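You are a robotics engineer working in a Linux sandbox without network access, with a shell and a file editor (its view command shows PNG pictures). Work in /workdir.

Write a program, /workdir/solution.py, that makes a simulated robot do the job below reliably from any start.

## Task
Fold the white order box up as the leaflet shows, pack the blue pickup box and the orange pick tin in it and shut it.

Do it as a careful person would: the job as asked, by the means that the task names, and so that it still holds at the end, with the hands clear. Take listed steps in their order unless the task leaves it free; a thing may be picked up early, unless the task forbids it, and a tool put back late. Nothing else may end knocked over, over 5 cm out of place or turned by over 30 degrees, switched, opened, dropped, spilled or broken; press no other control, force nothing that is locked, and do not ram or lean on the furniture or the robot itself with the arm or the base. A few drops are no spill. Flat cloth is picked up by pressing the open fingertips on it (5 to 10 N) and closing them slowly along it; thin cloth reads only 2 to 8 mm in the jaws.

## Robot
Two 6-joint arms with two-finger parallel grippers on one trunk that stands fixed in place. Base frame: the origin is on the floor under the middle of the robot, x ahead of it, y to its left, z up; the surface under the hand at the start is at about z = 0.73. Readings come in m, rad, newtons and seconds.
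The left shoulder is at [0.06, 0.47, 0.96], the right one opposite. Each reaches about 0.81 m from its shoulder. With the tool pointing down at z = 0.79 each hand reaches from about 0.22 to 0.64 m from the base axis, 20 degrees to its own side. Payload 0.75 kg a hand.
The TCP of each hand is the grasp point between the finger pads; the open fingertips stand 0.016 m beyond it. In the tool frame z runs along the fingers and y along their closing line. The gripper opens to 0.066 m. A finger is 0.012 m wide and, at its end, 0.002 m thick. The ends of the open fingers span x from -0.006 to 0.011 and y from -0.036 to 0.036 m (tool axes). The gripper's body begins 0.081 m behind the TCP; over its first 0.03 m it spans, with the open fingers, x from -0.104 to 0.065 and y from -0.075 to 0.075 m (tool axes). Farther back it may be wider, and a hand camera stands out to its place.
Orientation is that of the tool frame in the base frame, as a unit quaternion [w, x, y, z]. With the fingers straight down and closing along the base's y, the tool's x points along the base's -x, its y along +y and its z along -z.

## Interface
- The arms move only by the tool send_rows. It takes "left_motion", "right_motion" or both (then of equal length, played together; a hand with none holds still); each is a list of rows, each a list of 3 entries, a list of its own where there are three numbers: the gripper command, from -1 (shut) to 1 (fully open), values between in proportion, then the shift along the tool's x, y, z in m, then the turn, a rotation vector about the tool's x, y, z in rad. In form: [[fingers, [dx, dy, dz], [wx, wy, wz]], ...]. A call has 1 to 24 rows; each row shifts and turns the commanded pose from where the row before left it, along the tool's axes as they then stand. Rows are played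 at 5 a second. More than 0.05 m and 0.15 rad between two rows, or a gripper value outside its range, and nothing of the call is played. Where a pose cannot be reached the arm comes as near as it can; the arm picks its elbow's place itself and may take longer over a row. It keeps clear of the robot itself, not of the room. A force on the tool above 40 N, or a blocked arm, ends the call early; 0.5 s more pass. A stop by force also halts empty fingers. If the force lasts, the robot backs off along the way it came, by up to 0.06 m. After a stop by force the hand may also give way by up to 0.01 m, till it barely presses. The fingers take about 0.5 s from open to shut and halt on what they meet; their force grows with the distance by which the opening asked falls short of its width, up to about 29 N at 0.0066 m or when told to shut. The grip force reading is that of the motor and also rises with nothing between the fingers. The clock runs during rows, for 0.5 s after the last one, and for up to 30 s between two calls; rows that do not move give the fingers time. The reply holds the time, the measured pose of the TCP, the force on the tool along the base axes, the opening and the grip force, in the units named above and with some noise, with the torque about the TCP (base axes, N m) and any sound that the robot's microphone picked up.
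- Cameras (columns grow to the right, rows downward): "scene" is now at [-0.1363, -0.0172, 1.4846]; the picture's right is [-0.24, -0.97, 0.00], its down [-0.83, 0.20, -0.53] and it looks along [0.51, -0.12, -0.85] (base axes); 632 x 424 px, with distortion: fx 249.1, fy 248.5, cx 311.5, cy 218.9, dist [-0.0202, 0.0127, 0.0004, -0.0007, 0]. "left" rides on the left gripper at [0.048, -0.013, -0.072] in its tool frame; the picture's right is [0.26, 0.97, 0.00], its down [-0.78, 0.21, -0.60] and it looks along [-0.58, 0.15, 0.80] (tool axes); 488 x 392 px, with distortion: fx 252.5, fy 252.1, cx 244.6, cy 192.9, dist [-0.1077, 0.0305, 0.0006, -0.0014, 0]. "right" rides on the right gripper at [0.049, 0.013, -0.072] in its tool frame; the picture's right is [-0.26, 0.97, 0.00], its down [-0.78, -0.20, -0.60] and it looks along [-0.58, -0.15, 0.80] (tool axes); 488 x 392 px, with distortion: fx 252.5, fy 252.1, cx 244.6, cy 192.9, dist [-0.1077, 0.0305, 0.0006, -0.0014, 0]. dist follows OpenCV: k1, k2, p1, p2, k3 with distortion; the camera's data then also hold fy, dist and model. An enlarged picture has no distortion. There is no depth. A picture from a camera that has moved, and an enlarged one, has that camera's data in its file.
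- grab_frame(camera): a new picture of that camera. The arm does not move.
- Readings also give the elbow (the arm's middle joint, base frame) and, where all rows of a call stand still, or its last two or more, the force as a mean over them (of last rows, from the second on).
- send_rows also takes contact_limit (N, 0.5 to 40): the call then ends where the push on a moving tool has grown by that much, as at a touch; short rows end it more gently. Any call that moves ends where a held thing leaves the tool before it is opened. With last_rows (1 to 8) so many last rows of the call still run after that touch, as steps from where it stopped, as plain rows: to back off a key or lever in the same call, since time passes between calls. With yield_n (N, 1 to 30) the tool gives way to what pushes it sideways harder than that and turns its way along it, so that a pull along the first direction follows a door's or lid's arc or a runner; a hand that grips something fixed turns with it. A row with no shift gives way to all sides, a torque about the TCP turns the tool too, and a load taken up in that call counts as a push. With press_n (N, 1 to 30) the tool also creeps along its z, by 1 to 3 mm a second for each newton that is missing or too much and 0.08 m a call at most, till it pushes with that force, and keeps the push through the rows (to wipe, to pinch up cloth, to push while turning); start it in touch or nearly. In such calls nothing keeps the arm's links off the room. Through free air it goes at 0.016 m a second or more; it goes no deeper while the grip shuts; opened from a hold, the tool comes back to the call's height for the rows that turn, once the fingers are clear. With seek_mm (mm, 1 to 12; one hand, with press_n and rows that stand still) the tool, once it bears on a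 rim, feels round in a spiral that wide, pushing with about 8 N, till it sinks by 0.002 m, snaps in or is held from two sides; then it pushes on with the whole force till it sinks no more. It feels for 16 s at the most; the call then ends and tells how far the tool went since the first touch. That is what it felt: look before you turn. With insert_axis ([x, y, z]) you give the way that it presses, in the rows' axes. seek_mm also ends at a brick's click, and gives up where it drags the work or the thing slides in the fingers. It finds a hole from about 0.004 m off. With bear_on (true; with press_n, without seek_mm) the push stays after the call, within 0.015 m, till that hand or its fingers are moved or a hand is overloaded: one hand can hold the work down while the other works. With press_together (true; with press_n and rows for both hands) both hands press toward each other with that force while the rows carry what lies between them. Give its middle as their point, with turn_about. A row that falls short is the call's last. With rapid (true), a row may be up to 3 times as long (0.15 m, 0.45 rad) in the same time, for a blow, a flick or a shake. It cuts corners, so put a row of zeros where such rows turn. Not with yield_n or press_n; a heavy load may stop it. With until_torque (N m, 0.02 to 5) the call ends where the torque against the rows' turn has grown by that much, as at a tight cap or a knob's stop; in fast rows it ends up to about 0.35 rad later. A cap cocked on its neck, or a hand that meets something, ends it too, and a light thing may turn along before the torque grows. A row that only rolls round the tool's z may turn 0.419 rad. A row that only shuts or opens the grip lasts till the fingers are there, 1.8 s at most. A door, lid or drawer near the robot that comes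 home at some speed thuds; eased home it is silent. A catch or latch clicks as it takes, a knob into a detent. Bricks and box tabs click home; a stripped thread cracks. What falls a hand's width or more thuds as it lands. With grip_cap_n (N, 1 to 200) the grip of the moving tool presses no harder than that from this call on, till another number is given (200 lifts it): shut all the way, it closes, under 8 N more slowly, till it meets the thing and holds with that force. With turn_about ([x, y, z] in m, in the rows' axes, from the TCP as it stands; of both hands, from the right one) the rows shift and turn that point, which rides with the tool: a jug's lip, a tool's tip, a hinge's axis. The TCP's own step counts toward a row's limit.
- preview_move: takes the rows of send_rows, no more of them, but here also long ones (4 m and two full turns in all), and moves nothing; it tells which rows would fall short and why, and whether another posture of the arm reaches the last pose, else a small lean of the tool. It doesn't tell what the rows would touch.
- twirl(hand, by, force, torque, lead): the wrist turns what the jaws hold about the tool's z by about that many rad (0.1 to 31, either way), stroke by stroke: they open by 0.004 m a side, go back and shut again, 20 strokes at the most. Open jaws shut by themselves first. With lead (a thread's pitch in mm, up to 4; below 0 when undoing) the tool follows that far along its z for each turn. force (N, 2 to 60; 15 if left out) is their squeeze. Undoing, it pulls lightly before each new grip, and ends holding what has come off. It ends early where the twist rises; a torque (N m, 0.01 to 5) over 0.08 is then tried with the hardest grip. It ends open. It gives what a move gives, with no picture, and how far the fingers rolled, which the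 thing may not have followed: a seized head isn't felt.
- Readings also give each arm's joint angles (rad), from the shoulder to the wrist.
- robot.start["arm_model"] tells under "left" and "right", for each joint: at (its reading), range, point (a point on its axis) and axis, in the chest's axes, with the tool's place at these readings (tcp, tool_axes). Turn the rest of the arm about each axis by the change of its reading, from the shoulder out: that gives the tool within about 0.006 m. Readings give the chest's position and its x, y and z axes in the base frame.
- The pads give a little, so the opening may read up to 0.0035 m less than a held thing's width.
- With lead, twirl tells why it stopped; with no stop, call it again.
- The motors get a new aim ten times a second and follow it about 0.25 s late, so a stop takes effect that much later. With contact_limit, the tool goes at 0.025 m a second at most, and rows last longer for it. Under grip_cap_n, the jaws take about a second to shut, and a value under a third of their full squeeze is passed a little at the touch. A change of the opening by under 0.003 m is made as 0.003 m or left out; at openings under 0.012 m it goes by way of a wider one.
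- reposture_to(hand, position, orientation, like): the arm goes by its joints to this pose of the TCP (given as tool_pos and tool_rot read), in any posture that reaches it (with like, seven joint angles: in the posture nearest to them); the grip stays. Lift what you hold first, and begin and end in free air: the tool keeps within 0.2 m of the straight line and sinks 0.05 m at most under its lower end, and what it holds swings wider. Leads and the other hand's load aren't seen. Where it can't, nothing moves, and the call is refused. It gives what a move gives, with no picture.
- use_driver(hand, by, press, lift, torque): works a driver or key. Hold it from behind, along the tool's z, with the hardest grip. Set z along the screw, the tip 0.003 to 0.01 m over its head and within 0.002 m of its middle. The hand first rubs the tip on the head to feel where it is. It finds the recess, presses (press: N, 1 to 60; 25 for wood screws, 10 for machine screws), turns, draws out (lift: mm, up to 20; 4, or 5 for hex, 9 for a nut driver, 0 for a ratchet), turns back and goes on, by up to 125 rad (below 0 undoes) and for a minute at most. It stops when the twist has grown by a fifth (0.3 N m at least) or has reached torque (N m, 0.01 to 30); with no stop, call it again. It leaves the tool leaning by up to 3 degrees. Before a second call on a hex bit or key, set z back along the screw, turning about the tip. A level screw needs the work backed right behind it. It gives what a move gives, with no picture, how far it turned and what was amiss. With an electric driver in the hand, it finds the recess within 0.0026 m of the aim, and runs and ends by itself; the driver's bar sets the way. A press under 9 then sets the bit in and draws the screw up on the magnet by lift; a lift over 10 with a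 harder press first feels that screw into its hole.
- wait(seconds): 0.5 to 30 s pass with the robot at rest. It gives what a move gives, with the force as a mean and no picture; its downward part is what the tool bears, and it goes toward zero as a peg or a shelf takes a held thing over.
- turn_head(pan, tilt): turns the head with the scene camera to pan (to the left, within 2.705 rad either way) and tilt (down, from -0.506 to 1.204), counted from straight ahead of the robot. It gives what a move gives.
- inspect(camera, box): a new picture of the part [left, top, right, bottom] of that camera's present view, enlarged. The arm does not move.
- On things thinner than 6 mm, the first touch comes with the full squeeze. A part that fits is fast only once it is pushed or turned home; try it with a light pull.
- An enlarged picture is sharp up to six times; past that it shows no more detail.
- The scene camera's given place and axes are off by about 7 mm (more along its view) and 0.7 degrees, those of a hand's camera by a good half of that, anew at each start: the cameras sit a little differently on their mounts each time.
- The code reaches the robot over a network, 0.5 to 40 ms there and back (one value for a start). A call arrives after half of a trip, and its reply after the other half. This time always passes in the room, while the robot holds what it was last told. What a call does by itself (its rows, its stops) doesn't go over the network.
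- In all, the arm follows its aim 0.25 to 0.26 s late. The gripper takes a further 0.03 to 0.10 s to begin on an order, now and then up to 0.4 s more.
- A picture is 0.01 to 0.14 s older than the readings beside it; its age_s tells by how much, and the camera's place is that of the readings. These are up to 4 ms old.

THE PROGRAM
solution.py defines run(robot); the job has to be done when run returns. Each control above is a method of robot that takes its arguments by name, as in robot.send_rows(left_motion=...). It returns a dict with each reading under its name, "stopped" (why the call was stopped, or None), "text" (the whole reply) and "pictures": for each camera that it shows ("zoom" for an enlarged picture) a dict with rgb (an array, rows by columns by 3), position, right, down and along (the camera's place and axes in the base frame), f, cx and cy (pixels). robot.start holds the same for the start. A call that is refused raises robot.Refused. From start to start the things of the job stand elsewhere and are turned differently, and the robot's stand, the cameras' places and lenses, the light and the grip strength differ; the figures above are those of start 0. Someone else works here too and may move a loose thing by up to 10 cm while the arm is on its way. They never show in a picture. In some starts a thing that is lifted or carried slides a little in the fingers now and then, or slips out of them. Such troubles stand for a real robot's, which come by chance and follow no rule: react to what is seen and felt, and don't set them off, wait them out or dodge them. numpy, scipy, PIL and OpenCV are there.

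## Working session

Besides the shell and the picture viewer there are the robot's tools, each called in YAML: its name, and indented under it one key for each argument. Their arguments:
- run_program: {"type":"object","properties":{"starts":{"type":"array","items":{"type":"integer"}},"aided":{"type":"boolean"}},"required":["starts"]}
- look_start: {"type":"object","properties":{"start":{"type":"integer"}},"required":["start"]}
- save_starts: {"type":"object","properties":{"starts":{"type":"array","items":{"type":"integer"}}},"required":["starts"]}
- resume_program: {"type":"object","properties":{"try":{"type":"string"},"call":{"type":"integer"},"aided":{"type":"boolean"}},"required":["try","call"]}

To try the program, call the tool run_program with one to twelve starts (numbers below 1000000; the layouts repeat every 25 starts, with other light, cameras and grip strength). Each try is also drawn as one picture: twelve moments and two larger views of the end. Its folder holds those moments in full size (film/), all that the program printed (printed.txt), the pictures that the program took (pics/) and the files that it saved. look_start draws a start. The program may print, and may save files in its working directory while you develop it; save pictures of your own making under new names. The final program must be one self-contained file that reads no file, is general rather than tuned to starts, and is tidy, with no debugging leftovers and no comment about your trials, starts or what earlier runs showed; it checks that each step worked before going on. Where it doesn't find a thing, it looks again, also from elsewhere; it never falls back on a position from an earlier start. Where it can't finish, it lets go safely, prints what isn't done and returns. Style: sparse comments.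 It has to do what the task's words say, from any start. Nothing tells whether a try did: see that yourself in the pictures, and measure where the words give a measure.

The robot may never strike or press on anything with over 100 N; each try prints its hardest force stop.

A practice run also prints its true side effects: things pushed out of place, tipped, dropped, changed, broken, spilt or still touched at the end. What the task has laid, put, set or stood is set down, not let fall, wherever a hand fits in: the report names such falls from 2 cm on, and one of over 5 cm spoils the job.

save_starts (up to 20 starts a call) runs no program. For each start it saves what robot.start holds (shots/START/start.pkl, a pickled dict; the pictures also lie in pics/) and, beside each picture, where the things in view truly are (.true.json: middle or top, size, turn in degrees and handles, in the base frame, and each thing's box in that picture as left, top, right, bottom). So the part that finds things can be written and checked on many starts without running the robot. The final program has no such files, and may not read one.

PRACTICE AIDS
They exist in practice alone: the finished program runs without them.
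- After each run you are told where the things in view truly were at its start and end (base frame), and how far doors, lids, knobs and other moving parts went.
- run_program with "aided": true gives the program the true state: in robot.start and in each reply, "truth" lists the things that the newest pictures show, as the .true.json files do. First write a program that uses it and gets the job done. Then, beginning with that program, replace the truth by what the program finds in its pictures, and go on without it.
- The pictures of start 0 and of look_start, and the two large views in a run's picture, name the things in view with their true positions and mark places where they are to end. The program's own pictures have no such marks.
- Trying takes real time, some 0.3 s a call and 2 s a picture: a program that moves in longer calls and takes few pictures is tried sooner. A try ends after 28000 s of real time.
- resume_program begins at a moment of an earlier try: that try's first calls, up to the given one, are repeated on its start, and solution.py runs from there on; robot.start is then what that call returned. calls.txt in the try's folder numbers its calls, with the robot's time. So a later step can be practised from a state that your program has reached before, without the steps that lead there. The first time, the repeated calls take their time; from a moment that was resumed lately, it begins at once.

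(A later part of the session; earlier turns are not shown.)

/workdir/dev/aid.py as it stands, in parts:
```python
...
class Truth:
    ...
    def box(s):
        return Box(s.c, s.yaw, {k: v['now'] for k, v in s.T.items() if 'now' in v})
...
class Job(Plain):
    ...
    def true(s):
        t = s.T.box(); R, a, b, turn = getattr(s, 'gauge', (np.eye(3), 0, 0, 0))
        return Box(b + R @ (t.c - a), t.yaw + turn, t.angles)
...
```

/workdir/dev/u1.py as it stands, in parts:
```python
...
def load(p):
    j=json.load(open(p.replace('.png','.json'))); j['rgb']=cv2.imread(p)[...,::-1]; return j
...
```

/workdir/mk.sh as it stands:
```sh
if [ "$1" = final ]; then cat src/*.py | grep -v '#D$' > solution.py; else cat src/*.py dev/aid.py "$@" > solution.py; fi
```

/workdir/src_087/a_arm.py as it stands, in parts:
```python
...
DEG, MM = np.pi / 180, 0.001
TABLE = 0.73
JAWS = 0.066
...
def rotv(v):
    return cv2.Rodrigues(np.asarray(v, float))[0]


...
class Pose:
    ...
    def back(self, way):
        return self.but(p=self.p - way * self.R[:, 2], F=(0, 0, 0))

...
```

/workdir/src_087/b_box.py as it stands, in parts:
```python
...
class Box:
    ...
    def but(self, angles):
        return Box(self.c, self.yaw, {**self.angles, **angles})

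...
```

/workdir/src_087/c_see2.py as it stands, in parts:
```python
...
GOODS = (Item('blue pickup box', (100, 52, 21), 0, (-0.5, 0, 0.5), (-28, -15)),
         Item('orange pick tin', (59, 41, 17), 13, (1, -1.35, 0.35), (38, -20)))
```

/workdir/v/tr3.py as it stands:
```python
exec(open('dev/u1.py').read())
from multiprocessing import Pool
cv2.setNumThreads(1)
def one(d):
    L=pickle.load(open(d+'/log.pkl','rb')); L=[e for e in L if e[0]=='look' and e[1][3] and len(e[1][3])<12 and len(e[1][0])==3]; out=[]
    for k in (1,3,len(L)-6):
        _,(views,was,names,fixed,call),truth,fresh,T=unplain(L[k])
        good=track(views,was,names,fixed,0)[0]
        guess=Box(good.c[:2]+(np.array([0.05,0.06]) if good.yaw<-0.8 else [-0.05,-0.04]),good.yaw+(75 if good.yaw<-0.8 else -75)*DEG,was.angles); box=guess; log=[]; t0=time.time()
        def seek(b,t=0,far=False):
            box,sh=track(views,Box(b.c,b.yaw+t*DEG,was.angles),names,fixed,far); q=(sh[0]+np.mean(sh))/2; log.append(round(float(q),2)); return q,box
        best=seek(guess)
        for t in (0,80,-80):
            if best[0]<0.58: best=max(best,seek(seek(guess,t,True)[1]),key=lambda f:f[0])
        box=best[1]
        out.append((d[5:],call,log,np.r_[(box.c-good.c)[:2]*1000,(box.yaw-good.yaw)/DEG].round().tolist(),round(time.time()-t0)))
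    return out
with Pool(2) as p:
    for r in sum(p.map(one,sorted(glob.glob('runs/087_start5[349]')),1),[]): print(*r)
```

```bash
cd /workdir && diff <(cat src_087/*.py) <(cat src/*.py) | grep -c '^[<>]'; sh mk.sh; python mock.py 10 | cut -c1-200 | grep -E "UNRE|TOO|Err|FAIL|line|Not done|start|broken"; rm -f log.pkl state.pkl; sed -n 1,60p mock.py | cut -c1-220
```

```text
61
UNR == start 10
import sys,pickle,json,runpy,copy,numpy as np,types,traceback
lib=types.SimpleNamespace(**runpy.run_path('src/a_arm.py'))
SEEN=set()
def where(): return [f'{f.name}:{f.lineno}' for f in traceback.extract_stack() if 'solution' in f.filename and f.name not in('move','go','against','run','travel','play','f','attempt','until','work')]
DENSE=np.array([[x,y,z] for xs,y0,zs in (((-22,0,22),75,(-97,-124)),((48,65),22,(-86,-108)),((-50,-77,-104),30,(-121,-156)),((-35,0,35),35,(-150,-183,-216,-250)),((-15,15),20,(-40,)),((0,),2,(0,))) for x in xs for y in n
class Mock:
    class Refused(Exception): pass
    def __init__(s,n):
        s.start=pickle.load(open(f'shots/{n}/start.pkl','rb')); T={}
        for c in ['scene','left','right']:
            for x in json.load(open(f'shots/{n}/pics/000_{c}.true.json'))['things']: T[x['name']]=x
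        s.start['truth']=list(T.values()); s.r=copy.deepcopy(s.start); s.A={h:lib.Arm(h,s.start) for h in('left','right')}; s.n=0
        for a in s.A.values(): a.c=(a.command.p,a.R)
    def send_rows(s,**kw):
        s.n+=1
        for i in range(max(len(v) for k,v in kw.items() if 'motion' in k)):
            for h,a in s.A.items():
                if h+'_motion' not in kw: continue
                p,R=a.c; g,d,w=kw[h+'_motion'][i]
                if np.linalg.norm(d)>0.05 or np.linalg.norm(w)>0.15: print('\nTOOFAR',h,s.n,np.round(d,3),np.round(w,3))
                p=p+R@d; R=R@lib.rotv(w); s.r[h+'_opening']=max((g+1)*0.033,0.0045 if "take_front" not in str(where()) or h=="left" else 0.008, 0.047*("pack" in str(where()))); s.r[h+"_grasp_force"]=20
                P=lib.Pose(p+R@lib.TIP,R); q,re=a.ik(P.p,P.R)
                if (a.room([P])<-0.15 and (re>0.6 or q[1]>1.2 or q[4]<0.15 or re<0.59)) and (h,s.n) not in SEEN:
                    SEEN.add((h,s.n)); hull=P.p+lib.HULL@P.R.T
                    print('\nUNREACH',h,s.n,where(),p.round(3),'reach %.3f plate %.3f'%(re,np.maximum(hull[:,0]-0.205,hull[:,2]-0.84).min()),q.round(1))
                a.c=(p,R); s.r[h+'_tool_pos']=list(p); s.r[h+'_tool_rot']=list(np.roll(lib.Rot.from_matrix(R).as_quat(),1))
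            A,B=[a.c[0]+(DENSE+[0,0,0.016])@a.c[1].T for a in s.A.values()]
            gap=np.linalg.norm(A[:,None]-B[None],axis=2).min()
            if gap<0.03 and ('g',s.n) not in SEEN: SEEN.add(('g',s.n)); print('\nUNR HANDS',s.n,where(),round(gap,3))
        return dict(s.r, text="heard: click")
    def preview_move(s,**kw): return {"text":"ok"}
    def __getattr__(s,k):
        def f(**kw):
            r=copy.copy(s.r); r['pictures']=dict(r['pictures'],zoom=r['pictures']['scene']); return r
        return f
run=runpy.run_path('solution.py')['run']
for n in eval(sys.argv[1]) if not sys.argv[1].isdigit() else [int(sys.argv[1])]:
    print('\nUNR == start',n); SEEN.clear(); run(Mock(n))
```

```bash
cd /workdir && python - <<'EOF'
import json
C={}
for n in range(25):
    for c in ('scene','left','right'):
        for t in json.load(open(f'shots/{n}/pics/000_{c}.true.json'))['things']:
            if t['name']=='white order box': C[n]=t['centre'][:2]
open('dev/fault.py','w').write(f'''
CENTRES = {C!r}
PLANS = {{6: ['blue-200', 'tin-45', 'carry1'], 7: ['blue-110', 'carry2'], 10: ['blue-45', 'tin-110'], 13: ['across-blue', 'tin-200', 'lid'], 17: ['along-blue', 'across-tin', 'carry1'],
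         1: ['blue-150', 'tin-90', 'flap'], 22: ['blue-80', 'along-tin', 'wing'], 5: ['tin-125', 'lid'], 11: ['blue-125', 'tip'], 15: ['tin-70', 'carry2'], 9: ['blue-95', 'wing'], 19: ['tin-100', 'flap', 'tip']}}
''' + '''
import builtins
DEBUG = open('debug.txt', 'w')
def print(*a, **k):
    builtins.print(*a, **{**k, 'file': DEBUG, 'flush': True})
    if str(a[0]).startswith(('Step', 'Not', 'FAULT')): builtins.print(str(' '.join(map(str, a)))[:90])
Aided = Job
class Job(Aided):
    def __init__(s, robot):
        super().__init__(robot); c = s.T.c[:2]
        s.plan = list(PLANS.get(min(CENTRES, key=lambda n: np.linalg.norm(c - CENTRES[n])), [])); s.on = None; s.item = None; s.rows = 0
    def attempt(s, step, *more):
        def wrapped(*m):
            try: step(*m)
            finally: s.on = None; s.rows = 0
        return super().attempt(wrapped, *more)
    def pack(s, item, place):
        s.item = 'blue' if item is GOODS[0] else 'tin'; return super().pack(item, place)
    def spotted(s, item, *places):
        super().spotted(item, *places)
        for f, d in (('across-', (0, 0.022)), ('along-', (0.03 if s.item == 'blue' else 0.02, 0))):
            if len(places) > 1 and f + s.item in s.plan:
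                s.plan.remove(f + s.item); print('FAULT', f + s.item); places[1][:3] += rotv(Z * places[1][3]) @ [*d, 0]
    def fire(s, arm, p, stack):
        if p.w > 0 or 'grip' in stack or 'travel' in stack: return
        for f in s.plan:
            if f[:4] in ('blue', 'tin-'):
                if 'pack' in stack and f.startswith(s.item) and p.p[2] > TABLE + 0.045 and (p.p - s.box.c) @ s.box.B @ Y / MM > -int(f.split('-')[1]): return f
            elif f.startswith('carry') and 'carry' in stack and ('raise_lid' in stack) == (f == 'carry1') and arm is s.left:
                s.rows += 1
                if s.rows > 5: return f
            elif f == 'lid' and 'raise_lid' in stack and 'carry' not in stack and arm is s.left and p.p[2] > TABLE + 0.19: return f
            elif f == 'tip' and 'tip_tray' in stack and arm is s.left and 'pinch' not in stack and p.p[2] > TABLE + 0.04: return f
            elif f == 'flap' and stack[-2:] == ['fold_flap', 'move'] and arm is s.left:
                s.rows += 1
                if s.rows > 6: return f
            elif f == 'wing' and stack[-3:] == ['fold_wing', 'go', 'move']:
                s.rows += 1
                if s.rows > 9: return f
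    def play(s, poses, anyway=False, **options):
        stack = [x.name for x in traceback.extract_stack()][:-1]; poses = {a: list(w) for a, w in poses.items()}
        for arm, way in poses.items():
            for i, p in enumerate(way):
                if s.on is None and not s.mock:
                    f = s.fire(arm, p, stack)
                    if f: s.plan.remove(f); s.on = [arm, f, 0]; print('FAULT', f, s.robot.calls)
                if s.on and s.on[0] is arm and s.on[2] >= 0:
                    if p.w > 0: s.on[2] = -1; continue
                    s.on[2] += 1; k = s.on[2]
                    if s.on[1][:4] in ('blue', 'tin-'): way[i] = p.but(w=JAWS if k < 4 else 0)
                    else: way[i] = p.back(min(0.012 * k, 0.036)).but(w=0.015 if k < 5 else 0)
        return super().play(poses, anyway, **options)
''')
EOF
sh mk.sh dev/fault.py; python mock.py 10 | cut -c1-200 | tail -5;  grep -cE "\[" debug.txt; grep -E "UNRE|TOO|Err|Not done|broken|FAULT" debug.txt | cut -c1-150; rm -f log.pkl state.pkl debug.txt
```

```text
UNR HANDS 129 ['make_lid:1468', 'wrapped:1676', 'raise_lid:1196'] 0.02

UNR HANDS 130 ['make_lid:1468', 'wrapped:1676', 'raise_lid:1199'] 0.026

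UNR HANDS 306 ['close:1501', 'wrapped:1676', 'shut:1329'] 0.024
11
```

run_program:
  starts: [56,57,60,63,67,76,97,55,86,90,84,69]
  aided: true

```text
start 56: the program ran to its end; ended at 1124 s after 1116 calls; force stops 1, the hardest at 40 N; side effects: wj pick tin was dropped, not set down; orange pick tin was let fall 6 cm into its place; picture: runs/088_start56/film.png
truly, at the start (base frame, m): white order box middle [0.338, 0.091, 0.731], turned -17.0 degrees; blue pickup box middle [0.361, -0.286, 0.749], turned -136.0 degrees; white order box inside top [0.339, 0.093, 0.733], turned -17.0 degrees; orange pick tin middle [0.304, -0.221, 0.747], turned -144.0 degrees; white order box back wall middle [0.374, 0.208, 0.731], turned to -0.0 degrees (shut 90.0, open 0.0); white order box right back ear middle [0.485, 0.173, 0.731], turned to 0.0 degrees (shut 90.0, open 0.0); white order box right side middle [0.45, 0.057, 0.731], turned to 0.0 degrees (shut 90.0, open 0.0); order board middle [0.334, -0.255, 0.734], turned -139.0 degrees; white order box left back ear middle [0.263, 0.242, 0.731], turned to 0.0 degrees (shut 90.0, open 0.0); white order box left side middle [0.227, 0.126, 0.731], turned to 0.0 degrees (shut 90.0, open 0.0); white order box lid middle [0.408, 0.319, 0.731], turned to 0.0 degrees (shut 90.0, open 0.0); white order box right lid wing middle [0.511, 0.291, 0.731], turned to 0.0 degrees (shut 90.0, open 0.0); white order box front wall middle [0.302, -0.025, 0.731], turned to -0.0 degrees (shut 90.0, open 0.0); white order box right front ear middle [0.413, -0.06, 0.731], turned to -0.0 degrees (shut 90.0, open 0.0); white order box wall top middle [0.294, -0.052, 0.731], turned to -0.0 degrees (shut 90.0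, open 0.0); white order box left lid wing middle [0.308, 0.354, 0.731], turned to 0.0 degrees (shut 90.0, open 0.0)
truly, at the end (base frame, m): white order box middle [0.38, 0.024, 0.731], turned -6.0 degrees; order board middle [0.334, -0.255, 0.734], turned -139.0 degrees; white order box wall top middle [0.369, -0.069, 0.782], turned to 85.3 degrees (shut 90.0, open 0.0); white order box front wall middle [0.369, -0.073, 0.757], turned to 89.4 degrees (shut 90.0, open 0.0); white order box inner wall middle [0.37, -0.066, 0.757], turned to 93.9 degrees (shut 90.0, open 0.0); white order box lid flap middle [0.37, -0.061, 0.754], turned to 85.3 degrees (shut 90.0, open 0.0); white order box lid middle [0.38, 0.031, 0.778], turned to 94.4 degrees (shut 90.0, open 0.0); white order box left side middle [0.288, 0.034, 0.757], turned to 89.6 degrees (shut 90.0, open 0.0); white order box left lid wing middle [0.298, 0.037, 0.759], turned to 102.6 degrees (shut 90.0, open 0.0); white order box right lid wing middle [0.462, 0.019, 0.759], turned to 102.6 degrees (shut 90.0, open 0.0); white order box right side middle [0.471, 0.014, 0.757], turned to 89.6 degrees (shut 90.0, open 0.0); yellow band t-shirt middle [0.655, 0.614, 0.765], its own corners (two of the hem, then the upper outer ends) [[0.651, 0.533, 0.732], [0.632, 0.609, 0.731], [0.753, 0.63, 0.731], [0.582, 0.553, 0.733]], the middle of its top edge [0.708, 0.706, 0.732], 17% lying open; white order box back wall middle [0.39, 0.121, 0.757], turned to 87.7 degrees (shut 90.0, open 0.0)
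truly, parts that move: white order box back wall turns from 90 (shut) to 0 (open) degrees: -0 at the start, -2.8 to 90.5 on the way, 87.7 at the end; white order box right back ear turns from 90 (shut) to 0 (open) degrees: 0 at the start, -1.4 to 169.9 on the way, 89.6 at the end; white order box right side turns from 90 (shut) to 0 (open) degrees: 0 at the start, 0 to 135.1 on the way, 89.6 at the end; white order box left back ear turns from 90 (shut) to 0 (open) degrees: 0 at the start, -10.3 to 165.6 on the way, 89.6 at the end; white order box left side turns from 90 (shut) to 0 (open) degrees: 0 at the start, 0 to 139.9 on the way, 89.6 at the end; white order box lid turns from 90 (shut) to 0 (open) degrees: 0 at the start, -1.5 to 98.4 on the way, 94.4 at the end; white order box right lid wing turns from 90 (shut) to 0 (open) degrees: 0 at the start, -2.6 to 172 on the way, 102.6 at the end; white order box front wall turns from 90 (shut) to 0 (open) degrees: -0 at the start, -0 to 90.5 on the way, 89.4 at the end
FAULT carry1 514
FAULT blue-200 873
Step broken off: the blue pickup box slipped from the fingers
FAULT tin-45 946
Step broken off: the orange pick tin slipped from the fingers
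Step broken off: the fingers came down on the orange pick tin
Step broken off: stopped in row 3 (right hand): the force on the tool passed its limit at 
Step broken off: the fingers came down on the orange pick tin

start 57: the program ran to its end; ended at 1050 s after 999 calls; force stops 0; side effects: none; picture: runs/088_start57/film.png
truly, at the start (base frame, m): white order box middle [0.397, 0.139, 0.731], turned -2.0 degrees; blue pickup box middle [0.502, -0.225, 0.749], turned 17.0 degrees; white order box inside top [0.397, 0.141, 0.733], turned -2.0 degrees; orange pick tin middle [0.523, -0.309, 0.747], turned 9.0 degrees; white order box left side middle [0.28, 0.144, 0.731], turned to 0.0 degrees (shut 90.0, open 0.0); white order box left front ear middle [0.276, 0.021, 0.731], turned to -0.0 degrees (shut 90.0, open 0.0); white order box left back ear middle [0.285, 0.265, 0.731], turned to 0.0 degrees (shut 90.0, open 0.0); white order box front wall middle [0.392, 0.017, 0.731], turned to -0.0 degrees (shut 90.0, open 0.0); white order box back wall middle [0.401, 0.261, 0.731], turned to -0.0 degrees (shut 90.0, open 0.0); white order box wall top middle [0.391, -0.011, 0.731], turned to -0.0 degrees (shut 90.0, open 0.0); white order box right side middle [0.513, 0.135, 0.731], turned to 0.0 degrees (shut 90.0, open 0.0); white order box inner wall middle [0.39, -0.039, 0.731], turned to 0.0 degrees (shut 90.0, open 0.0); white order box right front ear middle [0.509, 0.012, 0.731], turned to -0.0 degrees (shut 90.0, open 0.0); white order box right back ear middle [0.518, 0.256, 0.731], turned to 0.0 degrees (shut 90.0, open 0.0); white order box left lid wing middle [0.299, 0.385, 0.731], turned to 0.0 degrees (shut 90.0, open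 0.0); white order box lid middle [0.406, 0.377, 0.731], turned to 0.0 degrees (shut 90.0, open 0.0)
truly, at the end (base frame, m): white order box middle [0.377, 0.024, 0.731], turned -6.0 degrees; white order box wall top middle [0.368, -0.069, 0.782], turned to 84.3 degrees (shut 90.0, open 0.0); white order box front wall middle [0.368, -0.072, 0.757], turned to 89.5 degrees (shut 90.0, open 0.0); white order box inner wall middle [0.368, -0.065, 0.758], turned to 94.9 degrees (shut 90.0, open 0.0); order board middle [0.512, -0.265, 0.734], turned 14.0 degrees; white order box lid flap middle [0.369, -0.06, 0.754], turned to 85.4 degrees (shut 90.0, open 0.0); white order box lid middle [0.378, 0.031, 0.778], turned to 94.4 degrees (shut 90.0, open 0.0); white order box left side middle [0.286, 0.033, 0.757], turned to 89.6 degrees (shut 90.0, open 0.0); white order box left lid wing middle [0.295, 0.037, 0.759], turned to 102.7 degrees (shut 90.0, open 0.0); white order box right lid wing middle [0.46, 0.02, 0.759], turned to 102.4 degrees (shut 90.0, open 0.0); white order box right side middle [0.468, 0.015, 0.757], turned to 89.6 degrees (shut 90.0, open 0.0); white order box back wall middle [0.387, 0.121, 0.757], turned to 87.7 degrees (shut 90.0, open 0.0)
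truly, parts that move: white order box left side turns from 90 (shut) to 0 (open) degrees: 0 at the start, 0 to 140.5 on the way, 89.6 at the end; white order box left front ear turns from 90 (shut) to 0 (open) degrees: -0 at the start, -12.1 to 164.5 on the way, 89.6 at the end; white order box left back ear turns from 90 (shut) to 0 (open) degrees: 0 at the start, -12.1 to 167.8 on the way, 89.6 at the end; white order box front wall turns from 90 (shut) to 0 (open) degrees: -0 at the start, -0 to 90.5 on the way, 89.5 at the end; white order box back wall turns from 90 (shut) to 0 (open) degrees: -0 at the start, -2.8 to 90.5 on the way, 87.7 at the end; white order box wall top turns from 90 (shut) to 0 (open) degrees: -0 at the start, -0.1 to 98.2 on the way, 84.3 at the end; white order box right side turns from 90 (shut) to 0 (open) degrees: 0 at the start, 0 to 135.2 on the way, 89.6 at the end; white order box inner wall turns from 90 (shut) to 0 (open) degrees: 0 at the start, 0 to 110.1 on the way, 94.9 at the end
FAULT carry2 789
FAULT blue-110 853
Step broken off: the blue pickup box slipped from the fingers

start 60: the program ran to its end; ended at 954 s after 988 calls; force stops 0; side effects: none; picture: runs/088_start60/film.png
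truly, at the start (base frame, m): white order box middle [0.447, 0.113, 0.731], turned 2.0 degrees; blue pickup box middle [0.499, -0.257, 0.749], turned -179.0 degrees; white order box inside top [0.447, 0.115, 0.733], turned 2.0 degrees; orange pick tin middle [0.501, -0.17, 0.747], turned 173.0 degrees; white order box left side middle [0.33, 0.109, 0.731], turned to 0.0 degrees (shut 90.0, open 0.0); order board middle [0.5, -0.215, 0.734], turned 178.0 degrees; white order box left back ear middle [0.326, 0.23, 0.731], turned to 0.0 degrees (shut 90.0, open 0.0); white order box left front ear middle [0.335, -0.013, 0.731], turned to -0.0 degrees (shut 90.0, open 0.0); white order box inner wall middle [0.453, -0.065, 0.731], turned to 0.0 degrees (shut 90.0, open 0.0); white order box back wall middle [0.443, 0.235, 0.731], turned to -0.0 degrees (shut 90.0, open 0.0); white order box front wall middle [0.451, -0.009, 0.731], turned to -0.0 degrees (shut 90.0, open 0.0); white order box wall top middle [0.452, -0.037, 0.731], turned to -0.0 degrees (shut 90.0, open 0.0); white order box right side middle [0.564, 0.117, 0.731], turned to 0.0 degrees (shut 90.0, open 0.0); white order box left lid wing middle [0.332, 0.351, 0.731], turned to 0.0 degrees (shut 90.0, open 0.0); white order box right back ear middle [0.559, 0.238, 0.731], turned to 0.0 degrees (shut 90.0, open 0.0); white order box right front ear middle [0.568, -0.005, 0.731], turned to -0.0 degrees (shut 90.0, open 0.0)
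truly, at the end (base frame, m): white order box wall top middle [0.371, -0.054, 0.782], turned to 77.1 degrees (shut 90.0, open 0.0); order board middle [0.5, -0.215, 0.734], turned 178.0 degrees; white order box front wall middle [0.37, -0.057, 0.757], turned to 89.6 degrees (shut 90.0, open 0.0); white order box inner wall middle [0.372, -0.05, 0.758], turned to 101.9 degrees (shut 90.0, open 0.0); white order box left front ear middle [0.31, -0.04, 0.757], turned to 89.6 degrees (shut 90.0, open 0.0); white order box lid flap middle [0.373, -0.046, 0.754], turned to 85.4 degrees (shut 90.0, open 0.0); white order box lid middle [0.392, 0.044, 0.778], turned to 94.4 degrees (shut 90.0, open 0.0); white order box left side middle [0.301, 0.057, 0.757], turned to 89.6 degrees (shut 90.0, open 0.0); white order box left lid wing middle [0.311, 0.059, 0.759], turned to 102.6 degrees (shut 90.0, open 0.0); white order box right side middle [0.48, 0.018, 0.757], turned to 89.6 degrees (shut 90.0, open 0.0); white order box right lid wing middle [0.472, 0.024, 0.759], turned to 102.6 degrees (shut 90.0, open 0.0); white order box back wall middle [0.411, 0.133, 0.757], turned to 87.7 degrees (shut 90.0, open 0.0)
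truly, parts that move: white order box left side turns from 90 (shut) to 0 (open) degrees: 0 at the start, 0 to 137.9 on the way, 89.6 at the end; white order box left back ear turns from 90 (shut) to 0 (open) degrees: 0 at the start, -5.9 to 167.9 on the way, 89.8 at the end; white order box left front ear turns from 90 (shut) to 0 (open) degrees: -0 at the start, -5.9 to 163.5 on the way, 89.6 at the end; white order box inner wall turns from 90 (shut) to 0 (open) degrees: 0 at the start, 0 to 111.2 on the way, 101.9 at the end; white order box back wall turns from 90 (shut) to 0 (open) degrees: -0 at the start, -2.9 to 90.5 on the way, 87.7 at the end; white order box front wall turns from 90 (shut) to 0 (open) degrees: -0 at the start, -0 to 90.5 on the way, 89.6 at the end; white order box wall top turns from 90 (shut) to 0 (open) degrees: -0 at the start, -0.1 to 82.5 on the way, 77.1 at the end; white order box right side turns from 90 (shut) to 0 (open) degrees: 0 at the start, 0 to 134.9 on the way, 89.6 at the end
FAULT blue-45 833
Step broken off: the blue pickup box slipped from the fingers
FAULT tin-110 902
Step broken off: the orange pick tin slipped from the fingers

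start 63: the program ran to its end; ended at 1079 s after 1140 calls; force stops 0; side effects: none; picture: runs/088_start63/film.png
truly, at the start (base frame, m): white order box middle [0.442, 0.041, 0.731], turned -17.0 degrees; blue pickup box middle [0.422, -0.302, 0.749], turned -22.0 degrees; white order box inside top [0.443, 0.043, 0.733], turned -17.0 degrees; orange pick tin middle [0.385, -0.38, 0.747], turned -30.0 degrees; white order box left side middle [0.331, 0.075, 0.731], turned to 0.0 degrees (shut 90.0, open 0.0); white order box back wall middle [0.478, 0.157, 0.731], turned to -0.0 degrees (shut 90.0, open 0.0); white order box left back ear middle [0.367, 0.191, 0.731], turned to 0.0 degrees (shut 90.0, open 0.0); white order box front wall middle [0.406, -0.075, 0.731], turned to -0.0 degrees (shut 90.0, open 0.0); white order box right side middle [0.554, 0.007, 0.731], turned to 0.0 degrees (shut 90.0, open 0.0); white order box left front ear middle [0.295, -0.042, 0.731], turned to -0.0 degrees (shut 90.0, open 0.0); white order box wall top middle [0.398, -0.102, 0.731], turned to -0.0 degrees (shut 90.0, open 0.0); white order box right back ear middle [0.589, 0.123, 0.731], turned to 0.0 degrees (shut 90.0, open 0.0); white order box inner wall middle [0.39, -0.129, 0.731], turned to 0.0 degrees (shut 90.0, open 0.0); white order box right front ear middle [0.517, -0.11, 0.731], turned to -0.0 degrees (shut 90.0, open 0.0); order board middle [0.404, -0.34, 0.734], turned -25.0 degrees; white order box lid middle [0.512, 0.269, 0.731], turned to 0.0 degrees (shut 90.0, open 0.0)
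truly, at the end (base frame, m): white order box middle [0.38, 0.014, 0.731], turned -9.0 degrees; order board middle [0.409, -0.336, 0.734], turned -26.0 degrees; white order box wall top middle [0.365, -0.079, 0.782], turned to 83.6 degrees (shut 90.0, open 0.0); white order box front wall middle [0.365, -0.082, 0.757], turned to 89.5 degrees (shut 90.0, open 0.0); white order box inner wall middle [0.366, -0.075, 0.758], turned to 95.5 degrees (shut 90.0, open 0.0); white order box lid flap middle [0.367, -0.07, 0.754], turned to 85.3 degrees (shut 90.0, open 0.0); white order box lid middle [0.381, 0.021, 0.778], turned to 94.4 degrees (shut 90.0, open 0.0); white order box left side middle [0.289, 0.028, 0.757], turned to 89.6 degrees (shut 90.0, open 0.0); white order box left lid wing middle [0.299, 0.031, 0.759], turned to 102.7 degrees (shut 90.0, open 0.0); white order box right lid wing middle [0.462, 0.005, 0.759], turned to 102.6 degrees (shut 90.0, open 0.0); white order box right side middle [0.47, 0.0, 0.757], turned to 89.6 degrees (shut 90.0, open 0.0); white order box back wall middle [0.395, 0.11, 0.757], turned to 87.7 degrees (shut 90.0, open 0.0); yellow band t-shirt middle [0.705, 0.514, 0.765], its own corners (two of the hem, then the upper outer ends) [[0.7, 0.433, 0.732], [0.682, 0.509, 0.731], [0.803, 0.53, 0.731], [0.632, 0.453, 0.733]], the middle of its top edge [0.758, 0.606, 0.732], 17% lying open
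truly, parts that move: white order box left side turns from 90 (shut) to 0 (open) degrees: 0 at the start, 0 to 134.1 on the way, 89.6 at the end; white order box back wall turns from 90 (shut) to 0 (open) degrees: -0 at the start, -2.9 to 90.5 on the way, 87.7 at the end; white order box left back ear turns from 90 (shut) to 0 (open) degrees: 0 at the start, -0.2 to 167.5 on the way, 89.7 at the end; white order box front wall turns from 90 (shut) to 0 (open) degrees: -0 at the start, -0 to 90.6 on the way, 89.5 at the end; white order box right side turns from 90 (shut) to 0 (open) degrees: 0 at the start, 0 to 134.8 on the way, 89.6 at the end; white order box left front ear turns from 90 (shut) to 0 (open) degrees: -0 at the start, -1.4 to 166.6 on the way, 89.6 at the end; white order box wall top turns from 90 (shut) to 0 (open) degrees: -0 at the start, -0.1 to 97.9 on the way, 83.6 at the end; white order box right back ear turns from 90 (shut) to 0 (open) degrees: 0 at the start, -1.1 to 164.8 on the way, 89.5 at the end
FAULT lid 437
Step broken off: a wing was not pinched flat
FAULT across-blue
Step broken off: the fingers came down on the blue pickup box
FAULT tin-200 1052

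start 67: the program ran to its end; ended at 1091 s after 1066 calls; force stops 0; side effects: none; picture: runs/088_start67/film.png
truly, at the start (base frame, m): white order box middle [0.387, 0.028, 0.731], turned 10.0 degrees; blue pickup box middle [0.445, -0.284, 0.749], turned 40.0 degrees; white order box inside top [0.387, 0.03, 0.733], turned 10.0 degrees; orange pick tin middle [0.498, -0.353, 0.747], turned 32.0 degrees; white order box left side middle [0.272, 0.008, 0.731], turned to 0.0 degrees (shut 90.0, open 0.0); white order box back wall middle [0.367, 0.148, 0.731], turned to -0.0 degrees (shut 90.0, open 0.0); white order box front wall middle [0.408, -0.092, 0.731], turned to -0.0 degrees (shut 90.0, open 0.0); white order box left back ear middle [0.252, 0.128, 0.731], turned to 0.0 degrees (shut 90.0, open 0.0); white order box right side middle [0.502, 0.048, 0.731], turned to 0.0 degrees (shut 90.0, open 0.0); white order box left front ear middle [0.293, -0.112, 0.731], turned to -0.0 degrees (shut 90.0, open 0.0); white order box wall top middle [0.412, -0.12, 0.731], turned to -0.0 degrees (shut 90.0, open 0.0); order board middle [0.471, -0.317, 0.734], turned 37.0 degrees; white order box right back ear middle [0.481, 0.167, 0.731], turned to 0.0 degrees (shut 90.0, open 0.0); white order box inner wall middle [0.417, -0.147, 0.731], turned to 0.0 degrees (shut 90.0, open 0.0); white order box right front ear middle [0.523, -0.073, 0.731], turned to -0.0 degrees (shut 90.0, open 0.0); white order box lid middle [0.347, 0.263, 0.731], turned to 0.0 degrees (shut 90.0, open 0.0)
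truly, at the end (base frame, m): white order box middle [0.379, -0.084, 0.731], turned -11.0 degrees; blue pickup box middle [0.345, -0.114, 0.743], turned 79.0 degrees; white order box wall top middle [0.361, -0.176, 0.782], turned to 77.1 degrees (shut 90.0, open 0.0); white order box lid flap middle [0.363, -0.168, 0.775], turned to 90.0 degrees (shut 90.0, open 0.0); white order box left front ear middle [0.3, -0.164, 0.757], turned to 89.6 degrees (shut 90.0, open 0.0); white order box front wall middle [0.361, -0.179, 0.757], turned to 89.6 degrees (shut 90.0, open 0.0); white order box inner wall middle [0.362, -0.172, 0.758], turned to 101.9 degrees (shut 90.0, open 0.0); white order box lid middle [0.38, -0.077, 0.789], turned to 88.3 degrees (shut 90.0, open 0.0); order board middle [0.474, -0.316, 0.734], turned 37.0 degrees; white order box left lid wing middle [0.298, -0.066, 0.77], turned to 102.4 degrees (shut 90.0, open 0.0); white order box left side middle [0.289, -0.067, 0.757], turned to 88.8 degrees (shut 90.0, open 0.0); white order box right lid wing middle [0.461, -0.097, 0.77], turned to 102.4 degrees (shut 90.0, open 0.0); white order box right side middle [0.469, -0.101, 0.757], turned to 88.8 degrees (shut 90.0, open 0.0); white order box left back ear middle [0.334, 0.02, 0.757], turned to 89.4 degrees (shut 90.0, open 0.0); white order box back wall middle [0.397, 0.012, 0.757], turned to 87.2 degrees (shut 90.0, open 0.0); yellow band t-shirt middle [0.705, 0.514, 0.765], its own corners (two of the hem, then the upper outer ends) [[0.701, 0.433, 0.732], [0.682, 0.509, 0.731], [0.803, 0.53, 0.731], [0.632, 0.453, 0.733]], the middle of its top edge [0.758, 0.606, 0.732], 17% lying open
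truly, parts that move: white order box left side turns from 90 (shut) to 0 (open) degrees: 0 at the start, -0.1 to 133.7 on the way, 88.8 at the end; white order box back wall turns from 90 (shut) to 0 (open) degrees: -0 at the start, -3 to 90.5 on the way, 87.2 at the end; white order box front wall turns from 90 (shut) to 0 (open) degrees: -0 at the start, -0 to 90.6 on the way, 89.6 at the end; white order box left back ear turns from 90 (shut) to 0 (open) degrees: 0 at the start, 0 to 168.7 on the way, 89.4 at the end; white order box right side turns from 90 (shut) to 0 (open) degrees: 0 at the start, 0 to 135.6 on the way, 88.8 at the end; white order box left front ear turns from 90 (shut) to 0 (open) degrees: -0 at the start, -1.4 to 167 on the way, 89.6 at the end; white order box wall top turns from 90 (shut) to 0 (open) degrees: -0 at the start, -0.1 to 83.8 on the way, 77.1 at the end; white order box right back ear turns from 90 (shut) to 0 (open) degrees: 0 at the start, -1.9 to 166.4 on the way, 89.4 at the end
FAULT carry1 442
FAULT along-blue
FAULT across-tin
Step broken off: the fingers came down on the orange pick tin
Not done: shutting (the lid stands open)

start 76: the program ran to its end; ended at 968 s after 958 calls; force stops 0; side effects: wj pick tin was dropped, not set down; orange pick tin was let fall 5 cm into its place; picture: runs/088_start76/film.png
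truly, at the start (base frame, m): white order box middle [0.33, 0.038, 0.731], turned 33.0 degrees; blue pickup box middle [0.468, -0.269, 0.749], turned 49.0 degrees; white order box inside top [0.329, 0.039, 0.733], turned 33.0 degrees; orange pick tin middle [0.53, -0.33, 0.747], turned 41.0 degrees; order board middle [0.498, -0.299, 0.734], turned 46.0 degrees; white order box inner wall middle [0.426, -0.112, 0.731], turned to -0.0 degrees (shut 90.0, open 0.0); white order box front wall middle [0.396, -0.064, 0.731], turned to -0.0 degrees (shut 90.0, open 0.0); white order box right side middle [0.428, 0.101, 0.731], turned to -0.0 degrees (shut 90.0, open 0.0); white order box wall top middle [0.411, -0.088, 0.731], turned to -0.0 degrees (shut 90.0, open 0.0); white order box left front ear middle [0.298, -0.128, 0.731], turned to 0.0 degrees (shut 90.0, open 0.0); white order box left side middle [0.232, -0.025, 0.731], turned to 0.0 degrees (shut 90.0, open 0.0); white order box back wall middle [0.264, 0.14, 0.731], turned to -0.0 degrees (shut 90.0, open 0.0); white order box right front ear middle [0.494, -0.002, 0.731], turned to -0.0 degrees (shut 90.0, open 0.0); white order box right back ear middle [0.362, 0.203, 0.731], turned to 0.0 degrees (shut 90.0, open 0.0); orange cloth middle [0.719, -0.314, 0.749], its own corners [[0.625, -0.348, 0.731], [0.696, -0.393, 0.731], [0.746, -0.279, 0.753], [0.67, -0.287, 0.731]], 22% lying open; white order box lid middle [0.201, 0.238, 0.731], turned to 0.0 degrees (shut 90.0, open 0.0)
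truly, at the end (base frame, m): white order box middle [0.382, 0.02, 0.731], turned -10.0 degrees; blue pickup box middle [0.352, 0.009, 0.743], turned 80.0 degrees; white order box inside top [0.382, 0.022, 0.733], turned -10.0 degrees; orange pick tin middle [0.47, -0.163, 0.744], turned -92.0 degrees; order board middle [0.498, -0.299, 0.734], turned 46.0 degrees; white order box left lid wing middle [0.321, 0.154, 0.861], turned to 103.4 degrees (shut 90.0, open 0.0); white order box lid flap middle [0.404, 0.15, 0.961], turned to 54.0 degrees (shut 90.0, open 0.0); white order box lid middle [0.406, 0.159, 0.856], turned to 43.9 degrees (shut 90.0, open 0.0); white order box wall top middle [0.367, -0.072, 0.782], turned to 82.7 degrees (shut 90.0, open 0.0); white order box front wall middle [0.366, -0.076, 0.757], turned to 89.5 degrees (shut 90.0, open 0.0); white order box inner wall middle [0.367, -0.069, 0.758], turned to 96.4 degrees (shut 90.0, open 0.0); orange cloth middle [0.719, -0.314, 0.749], its own corners [[0.625, -0.348, 0.731], [0.696, -0.393, 0.731], [0.746, -0.279, 0.753], [0.67, -0.287, 0.731]], 22% lying open; yellow band t-shirt middle [0.655, 0.564, 0.765], its own corners (two of the hem, then the upper outer ends) [[0.651, 0.483, 0.732], [0.632, 0.559, 0.731], [0.753, 0.58, 0.731], [0.582, 0.503, 0.733]], the middle of its top edge [0.708, 0.656, 0.732], 17% lying open; white order box right lid wing middle [0.484, 0.127, 0.861], turned to 103.4 degrees (shut 90.0, open 0.0); white order box left back ear middle [0.335, 0.124, 0.757], turned to 87.1 degrees (shut 90.0, open 0.0); white order box back wall middle [0.401, 0.134, 0.748], turned to 41.6 degrees (shut 90.0, open 0.0)
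truly, parts that move: white order box inner wall turns from 90 (shut) to 0 (open) degrees: -0 at the start, -0 to 111.1 on the way, 96.4 at the end; white order box front wall turns from 90 (shut) to 0 (open) degrees: -0 at the start, -0 to 90.6 on the way, 89.5 at the end; white order box right side turns from 90 (shut) to 0 (open) degrees: -0 at the start, -0 to 134.2 on the way, 89.1 at the end; white order box wall top turns from 90 (shut) to 0 (open) degrees: -0 at the start, -0.1 to 98.3 on the way, 82.7 at the end; white order box left front ear turns from 90 (shut) to 0 (open) degrees: 0 at the start, -7.1 to 164.6 on the way, 89.6 at the end; white order box left side turns from 90 (shut) to 0 (open) degrees: 0 at the start, 0 to 138.4 on the way, 88.9 at the end; white order box back wall turns from 90 (shut) to 0 (open) degrees: -0 at the start, -2.9 to 90.5 on the way, 41.6 at the end; white order box right front ear turns from 90 (shut) to 0 (open) degrees: -0 at the start, -1.5 to 168.3 on the way, 89.6 at the end
FAULT flap 792
FAULT blue-150 837
Step broken off: the blue pickup box slipped from the fingers
FAULT tin-90 912
Step broken off: the orange pick tin slipped from the fingers
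Not done: packing, shutting (the orange pick tin was not found)

start 97: the program ran to its end; ended at 973 s after 976 calls; force stops 0; side effects: none; picture: runs/088_start97/film.png
truly, at the start (base frame, m): white order box middle [0.467, 0.078, 0.731], turned -15.0 degrees; blue pickup box middle [0.374, -0.303, 0.749], turned 64.0 degrees; white order box inside top [0.468, 0.08, 0.733], turned -15.0 degrees; orange pick tin middle [0.451, -0.345, 0.747], turned 56.0 degrees; white order box left side middle [0.355, 0.109, 0.731], turned to 0.0 degrees (shut 90.0, open 0.0); white order box left back ear middle [0.387, 0.226, 0.731], turned to 0.0 degrees (shut 90.0, open 0.0); white order box back wall middle [0.5, 0.195, 0.731], turned to -0.0 degrees (shut 90.0, open 0.0); white order box left front ear middle [0.322, -0.009, 0.731], turned to -0.0 degrees (shut 90.0, open 0.0); white order box front wall middle [0.435, -0.039, 0.731], turned to -0.0 degrees (shut 90.0, open 0.0); white order box wall top middle [0.427, -0.067, 0.731], turned to -0.0 degrees (shut 90.0, open 0.0); white order box right side middle [0.58, 0.047, 0.731], turned to 0.0 degrees (shut 90.0, open 0.0); white order box right back ear middle [0.612, 0.164, 0.731], turned to 0.0 degrees (shut 90.0, open 0.0); white order box inner wall middle [0.42, -0.094, 0.731], turned to 0.0 degrees (shut 90.0, open 0.0); white order box left lid wing middle [0.429, 0.339, 0.731], turned to 0.0 degrees (shut 90.0, open 0.0); white order box lid middle [0.53, 0.308, 0.731], turned to 0.0 degrees (shut 90.0, open 0.0); white order box right front ear middle [0.547, -0.071, 0.731], turned to -0.0 degrees (shut 90.0, open 0.0)
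truly, at the end (base frame, m): white order box middle [0.372, 0.031, 0.731], turned -7.0 degrees; order board middle [0.411, -0.323, 0.734], turned 61.0 degrees; white order box wall top middle [0.361, -0.062, 0.782], turned to 78.7 degrees (shut 90.0, open 0.0); white order box front wall middle [0.36, -0.066, 0.757], turned to 89.6 degrees (shut 90.0, open 0.0); white order box inner wall middle [0.361, -0.059, 0.758], turned to 100.4 degrees (shut 90.0, open 0.0); white order box lid flap middle [0.362, -0.054, 0.754], turned to 85.4 degrees (shut 90.0, open 0.0); white order box lid middle [0.372, 0.038, 0.778], turned to 94.4 degrees (shut 90.0, open 0.0); white order box left side middle [0.281, 0.041, 0.757], turned to 89.6 degrees (shut 90.0, open 0.0); white order box left lid wing middle [0.29, 0.045, 0.759], turned to 102.7 degrees (shut 90.0, open 0.0); white order box right lid wing middle [0.454, 0.025, 0.759], turned to 102.6 degrees (shut 90.0, open 0.0); white order box right side middle [0.463, 0.02, 0.757], turned to 89.6 degrees (shut 90.0, open 0.0); white order box back wall middle [0.383, 0.128, 0.757], turned to 87.7 degrees (shut 90.0, open 0.0)
truly, parts that move: white order box left side turns from 90 (shut) to 0 (open) degrees: 0 at the start, 0 to 140.2 on the way, 89.6 at the end; white order box left back ear turns from 90 (shut) to 0 (open) degrees: 0 at the start, -10.7 to 166.3 on the way, 89.7 at the end; white order box back wall turns from 90 (shut) to 0 (open) degrees: -0 at the start, -3.7 to 90.5 on the way, 87.7 at the end; white order box left front ear turns from 90 (shut) to 0 (open) degrees: -0 at the start, -10.7 to 169.8 on the way, 89.6 at the end; white order box front wall turns from 90 (shut) to 0 (open) degrees: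 -0 at the start, -0 to 90.5 on the way, 89.6 at the end; white order box wall top turns from 90 (shut) to 0 (open) degrees: -0 at the start, -0.1 to 84.8 on the way, 78.7 at the end; white order box right side turns from 90 (shut) to 0 (open) degrees: 0 at the start, 0 to 134.9 on the way, 89.6 at the end; white order box right back ear turns from 90 (shut) to 0 (open) degrees: 0 at the start, -1.3 to 166 on the way, 89.8 at the end
FAULT wing 514
FAULT blue-80 830
Step broken off: the blue pickup box slipped from the fingers
FAULT along-tin

start 55: the program ran to its end; ended at 765 s after 661 calls; force stops 0; side effects: none; picture: runs/088_start55/film.png
truly, at the start (base frame, m): white order box middle [0.374, 0.094, 0.731], turned -9.0 degrees; blue pickup box middle [0.348, -0.271, 0.749], turned 121.0 degrees; white order box inside top [0.375, 0.095, 0.733], turned -9.0 degrees; orange pick tin middle [0.425, -0.23, 0.747], turned 113.0 degrees; order board middle [0.385, -0.251, 0.734], turned 118.0 degrees; white order box left side middle [0.259, 0.112, 0.731], turned to 0.0 degrees (shut 90.0, open 0.0); white order box inner wall middle [0.346, -0.082, 0.731], turned to 0.0 degrees (shut 90.0, open 0.0); white order box front wall middle [0.355, -0.027, 0.731], turned to -0.0 degrees (shut 90.0, open 0.0); white order box back wall middle [0.394, 0.214, 0.731], turned to -0.0 degrees (shut 90.0, open 0.0); white order box wall top middle [0.35, -0.055, 0.731], turned to -0.0 degrees (shut 90.0, open 0.0); white order box left front ear middle [0.24, -0.009, 0.731], turned to -0.0 degrees (shut 90.0, open 0.0); white order box right side middle [0.49, 0.075, 0.731], turned to 0.0 degrees (shut 90.0, open 0.0); white order box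 left back ear middle [0.279, 0.232, 0.731], turned to 0.0 degrees (shut 90.0, open 0.0); white order box right front ear middle [0.47, -0.046, 0.731], turned to -0.0 degrees (shut 90.0, open 0.0); white order box right back ear middle [0.509, 0.195, 0.731], turned to 0.0 degrees (shut 90.0, open 0.0); white order box lid middle [0.413, 0.329, 0.731], turned to 0.0 degrees (shut 90.0, open 0.0)
truly, at the end (base frame, m): white order box middle [0.403, 0.065, 0.731], turned -3.0 degrees; blue pickup box middle [0.354, -0.252, 0.749], turned 120.0 degrees; white order box inside top [0.404, 0.067, 0.733], turned -3.0 degrees; orange pick tin middle [0.432, -0.212, 0.747], turned 112.0 degrees; white order box lid flap middle [0.424, 0.413, 0.76], turned to 1.4 degrees (shut 90.0, open 0.0); order board middle [0.392, -0.233, 0.734], turned 117.0 degrees; white order box left lid wing middle [0.311, 0.312, 0.749], turned to 1.1 degrees (shut 90.0, open 0.0); white order box lid middle [0.418, 0.302, 0.748], turned to -1.9 degrees (shut 90.0, open 0.0); white order box wall top middle [0.398, -0.028, 0.782], turned to 82.5 degrees (shut 90.0, open 0.0); white order box left front ear middle [0.335, -0.024, 0.757], turned to 89.6 degrees (shut 90.0, open 0.0); white order box front wall middle [0.398, -0.032, 0.757], turned to 89.5 degrees (shut 90.0, open 0.0); white order box inner wall middle [0.398, -0.025, 0.758], turned to 96.6 degrees (shut 90.0, open 0.0); white order box right lid wing middle [0.524, 0.299, 0.749], turned to 1.2 degrees (shut 90.0, open 0.0); white order box left back ear middle [0.345, 0.163, 0.757], turned to 87.6 degrees (shut 90.0, open 0.0); white order box back wall middle [0.411, 0.186, 0.735], turned to 7.9 degrees (shut 90.0, open 0.0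); white order box left side middle [0.312, 0.071, 0.757], turned to 89.0 degrees (shut 90.0, open 0.0)
truly, parts that move: white order box left side turns from 90 (shut) to 0 (open) degrees: 0 at the start, -0.1 to 135.5 on the way, 89 at the end; white order box inner wall turns from 90 (shut) to 0 (open) degrees: 0 at the start, 0 to 110.5 on the way, 96.6 at the end; white order box front wall turns from 90 (shut) to 0 (open) degrees: -0 at the start, -0 to 90.6 on the way, 89.5 at the end; white order box back wall turns from 90 (shut) to 0 (open) degrees: -0 at the start, -2.8 to 10.3 on the way, 7.9 at the end; white order box wall top turns from 90 (shut) to 0 (open) degrees: -0 at the start, -0.1 to 98.4 on the way, 82.5 at the end; white order box left front ear turns from 90 (shut) to 0 (open) degrees: -0 at the start, -1.8 to 165.7 on the way, 89.6 at the end; white order box right side turns from 90 (shut) to 0 (open) degrees: 0 at the start, 0 to 135.6 on the way, 89 at the end; white order box left back ear turns from 90 (shut) to 0 (open) degrees: 0 at the start, -1.8 to 168.9 on the way, 87.6 at the end
FAULT lid 478
Step broken off: the flap was not gripped
Step broken off: the flap was not gripped
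Step broken off: the flap was not gripped
Not done: back wall, wings, flap, packing, shutting (not folded: back wall, lid)

start 86: the program ran to its end; ended at 1079 s after 1065 calls; force stops 1, the hardest at 40 N; side effects: none; picture: runs/088_start86/film.png
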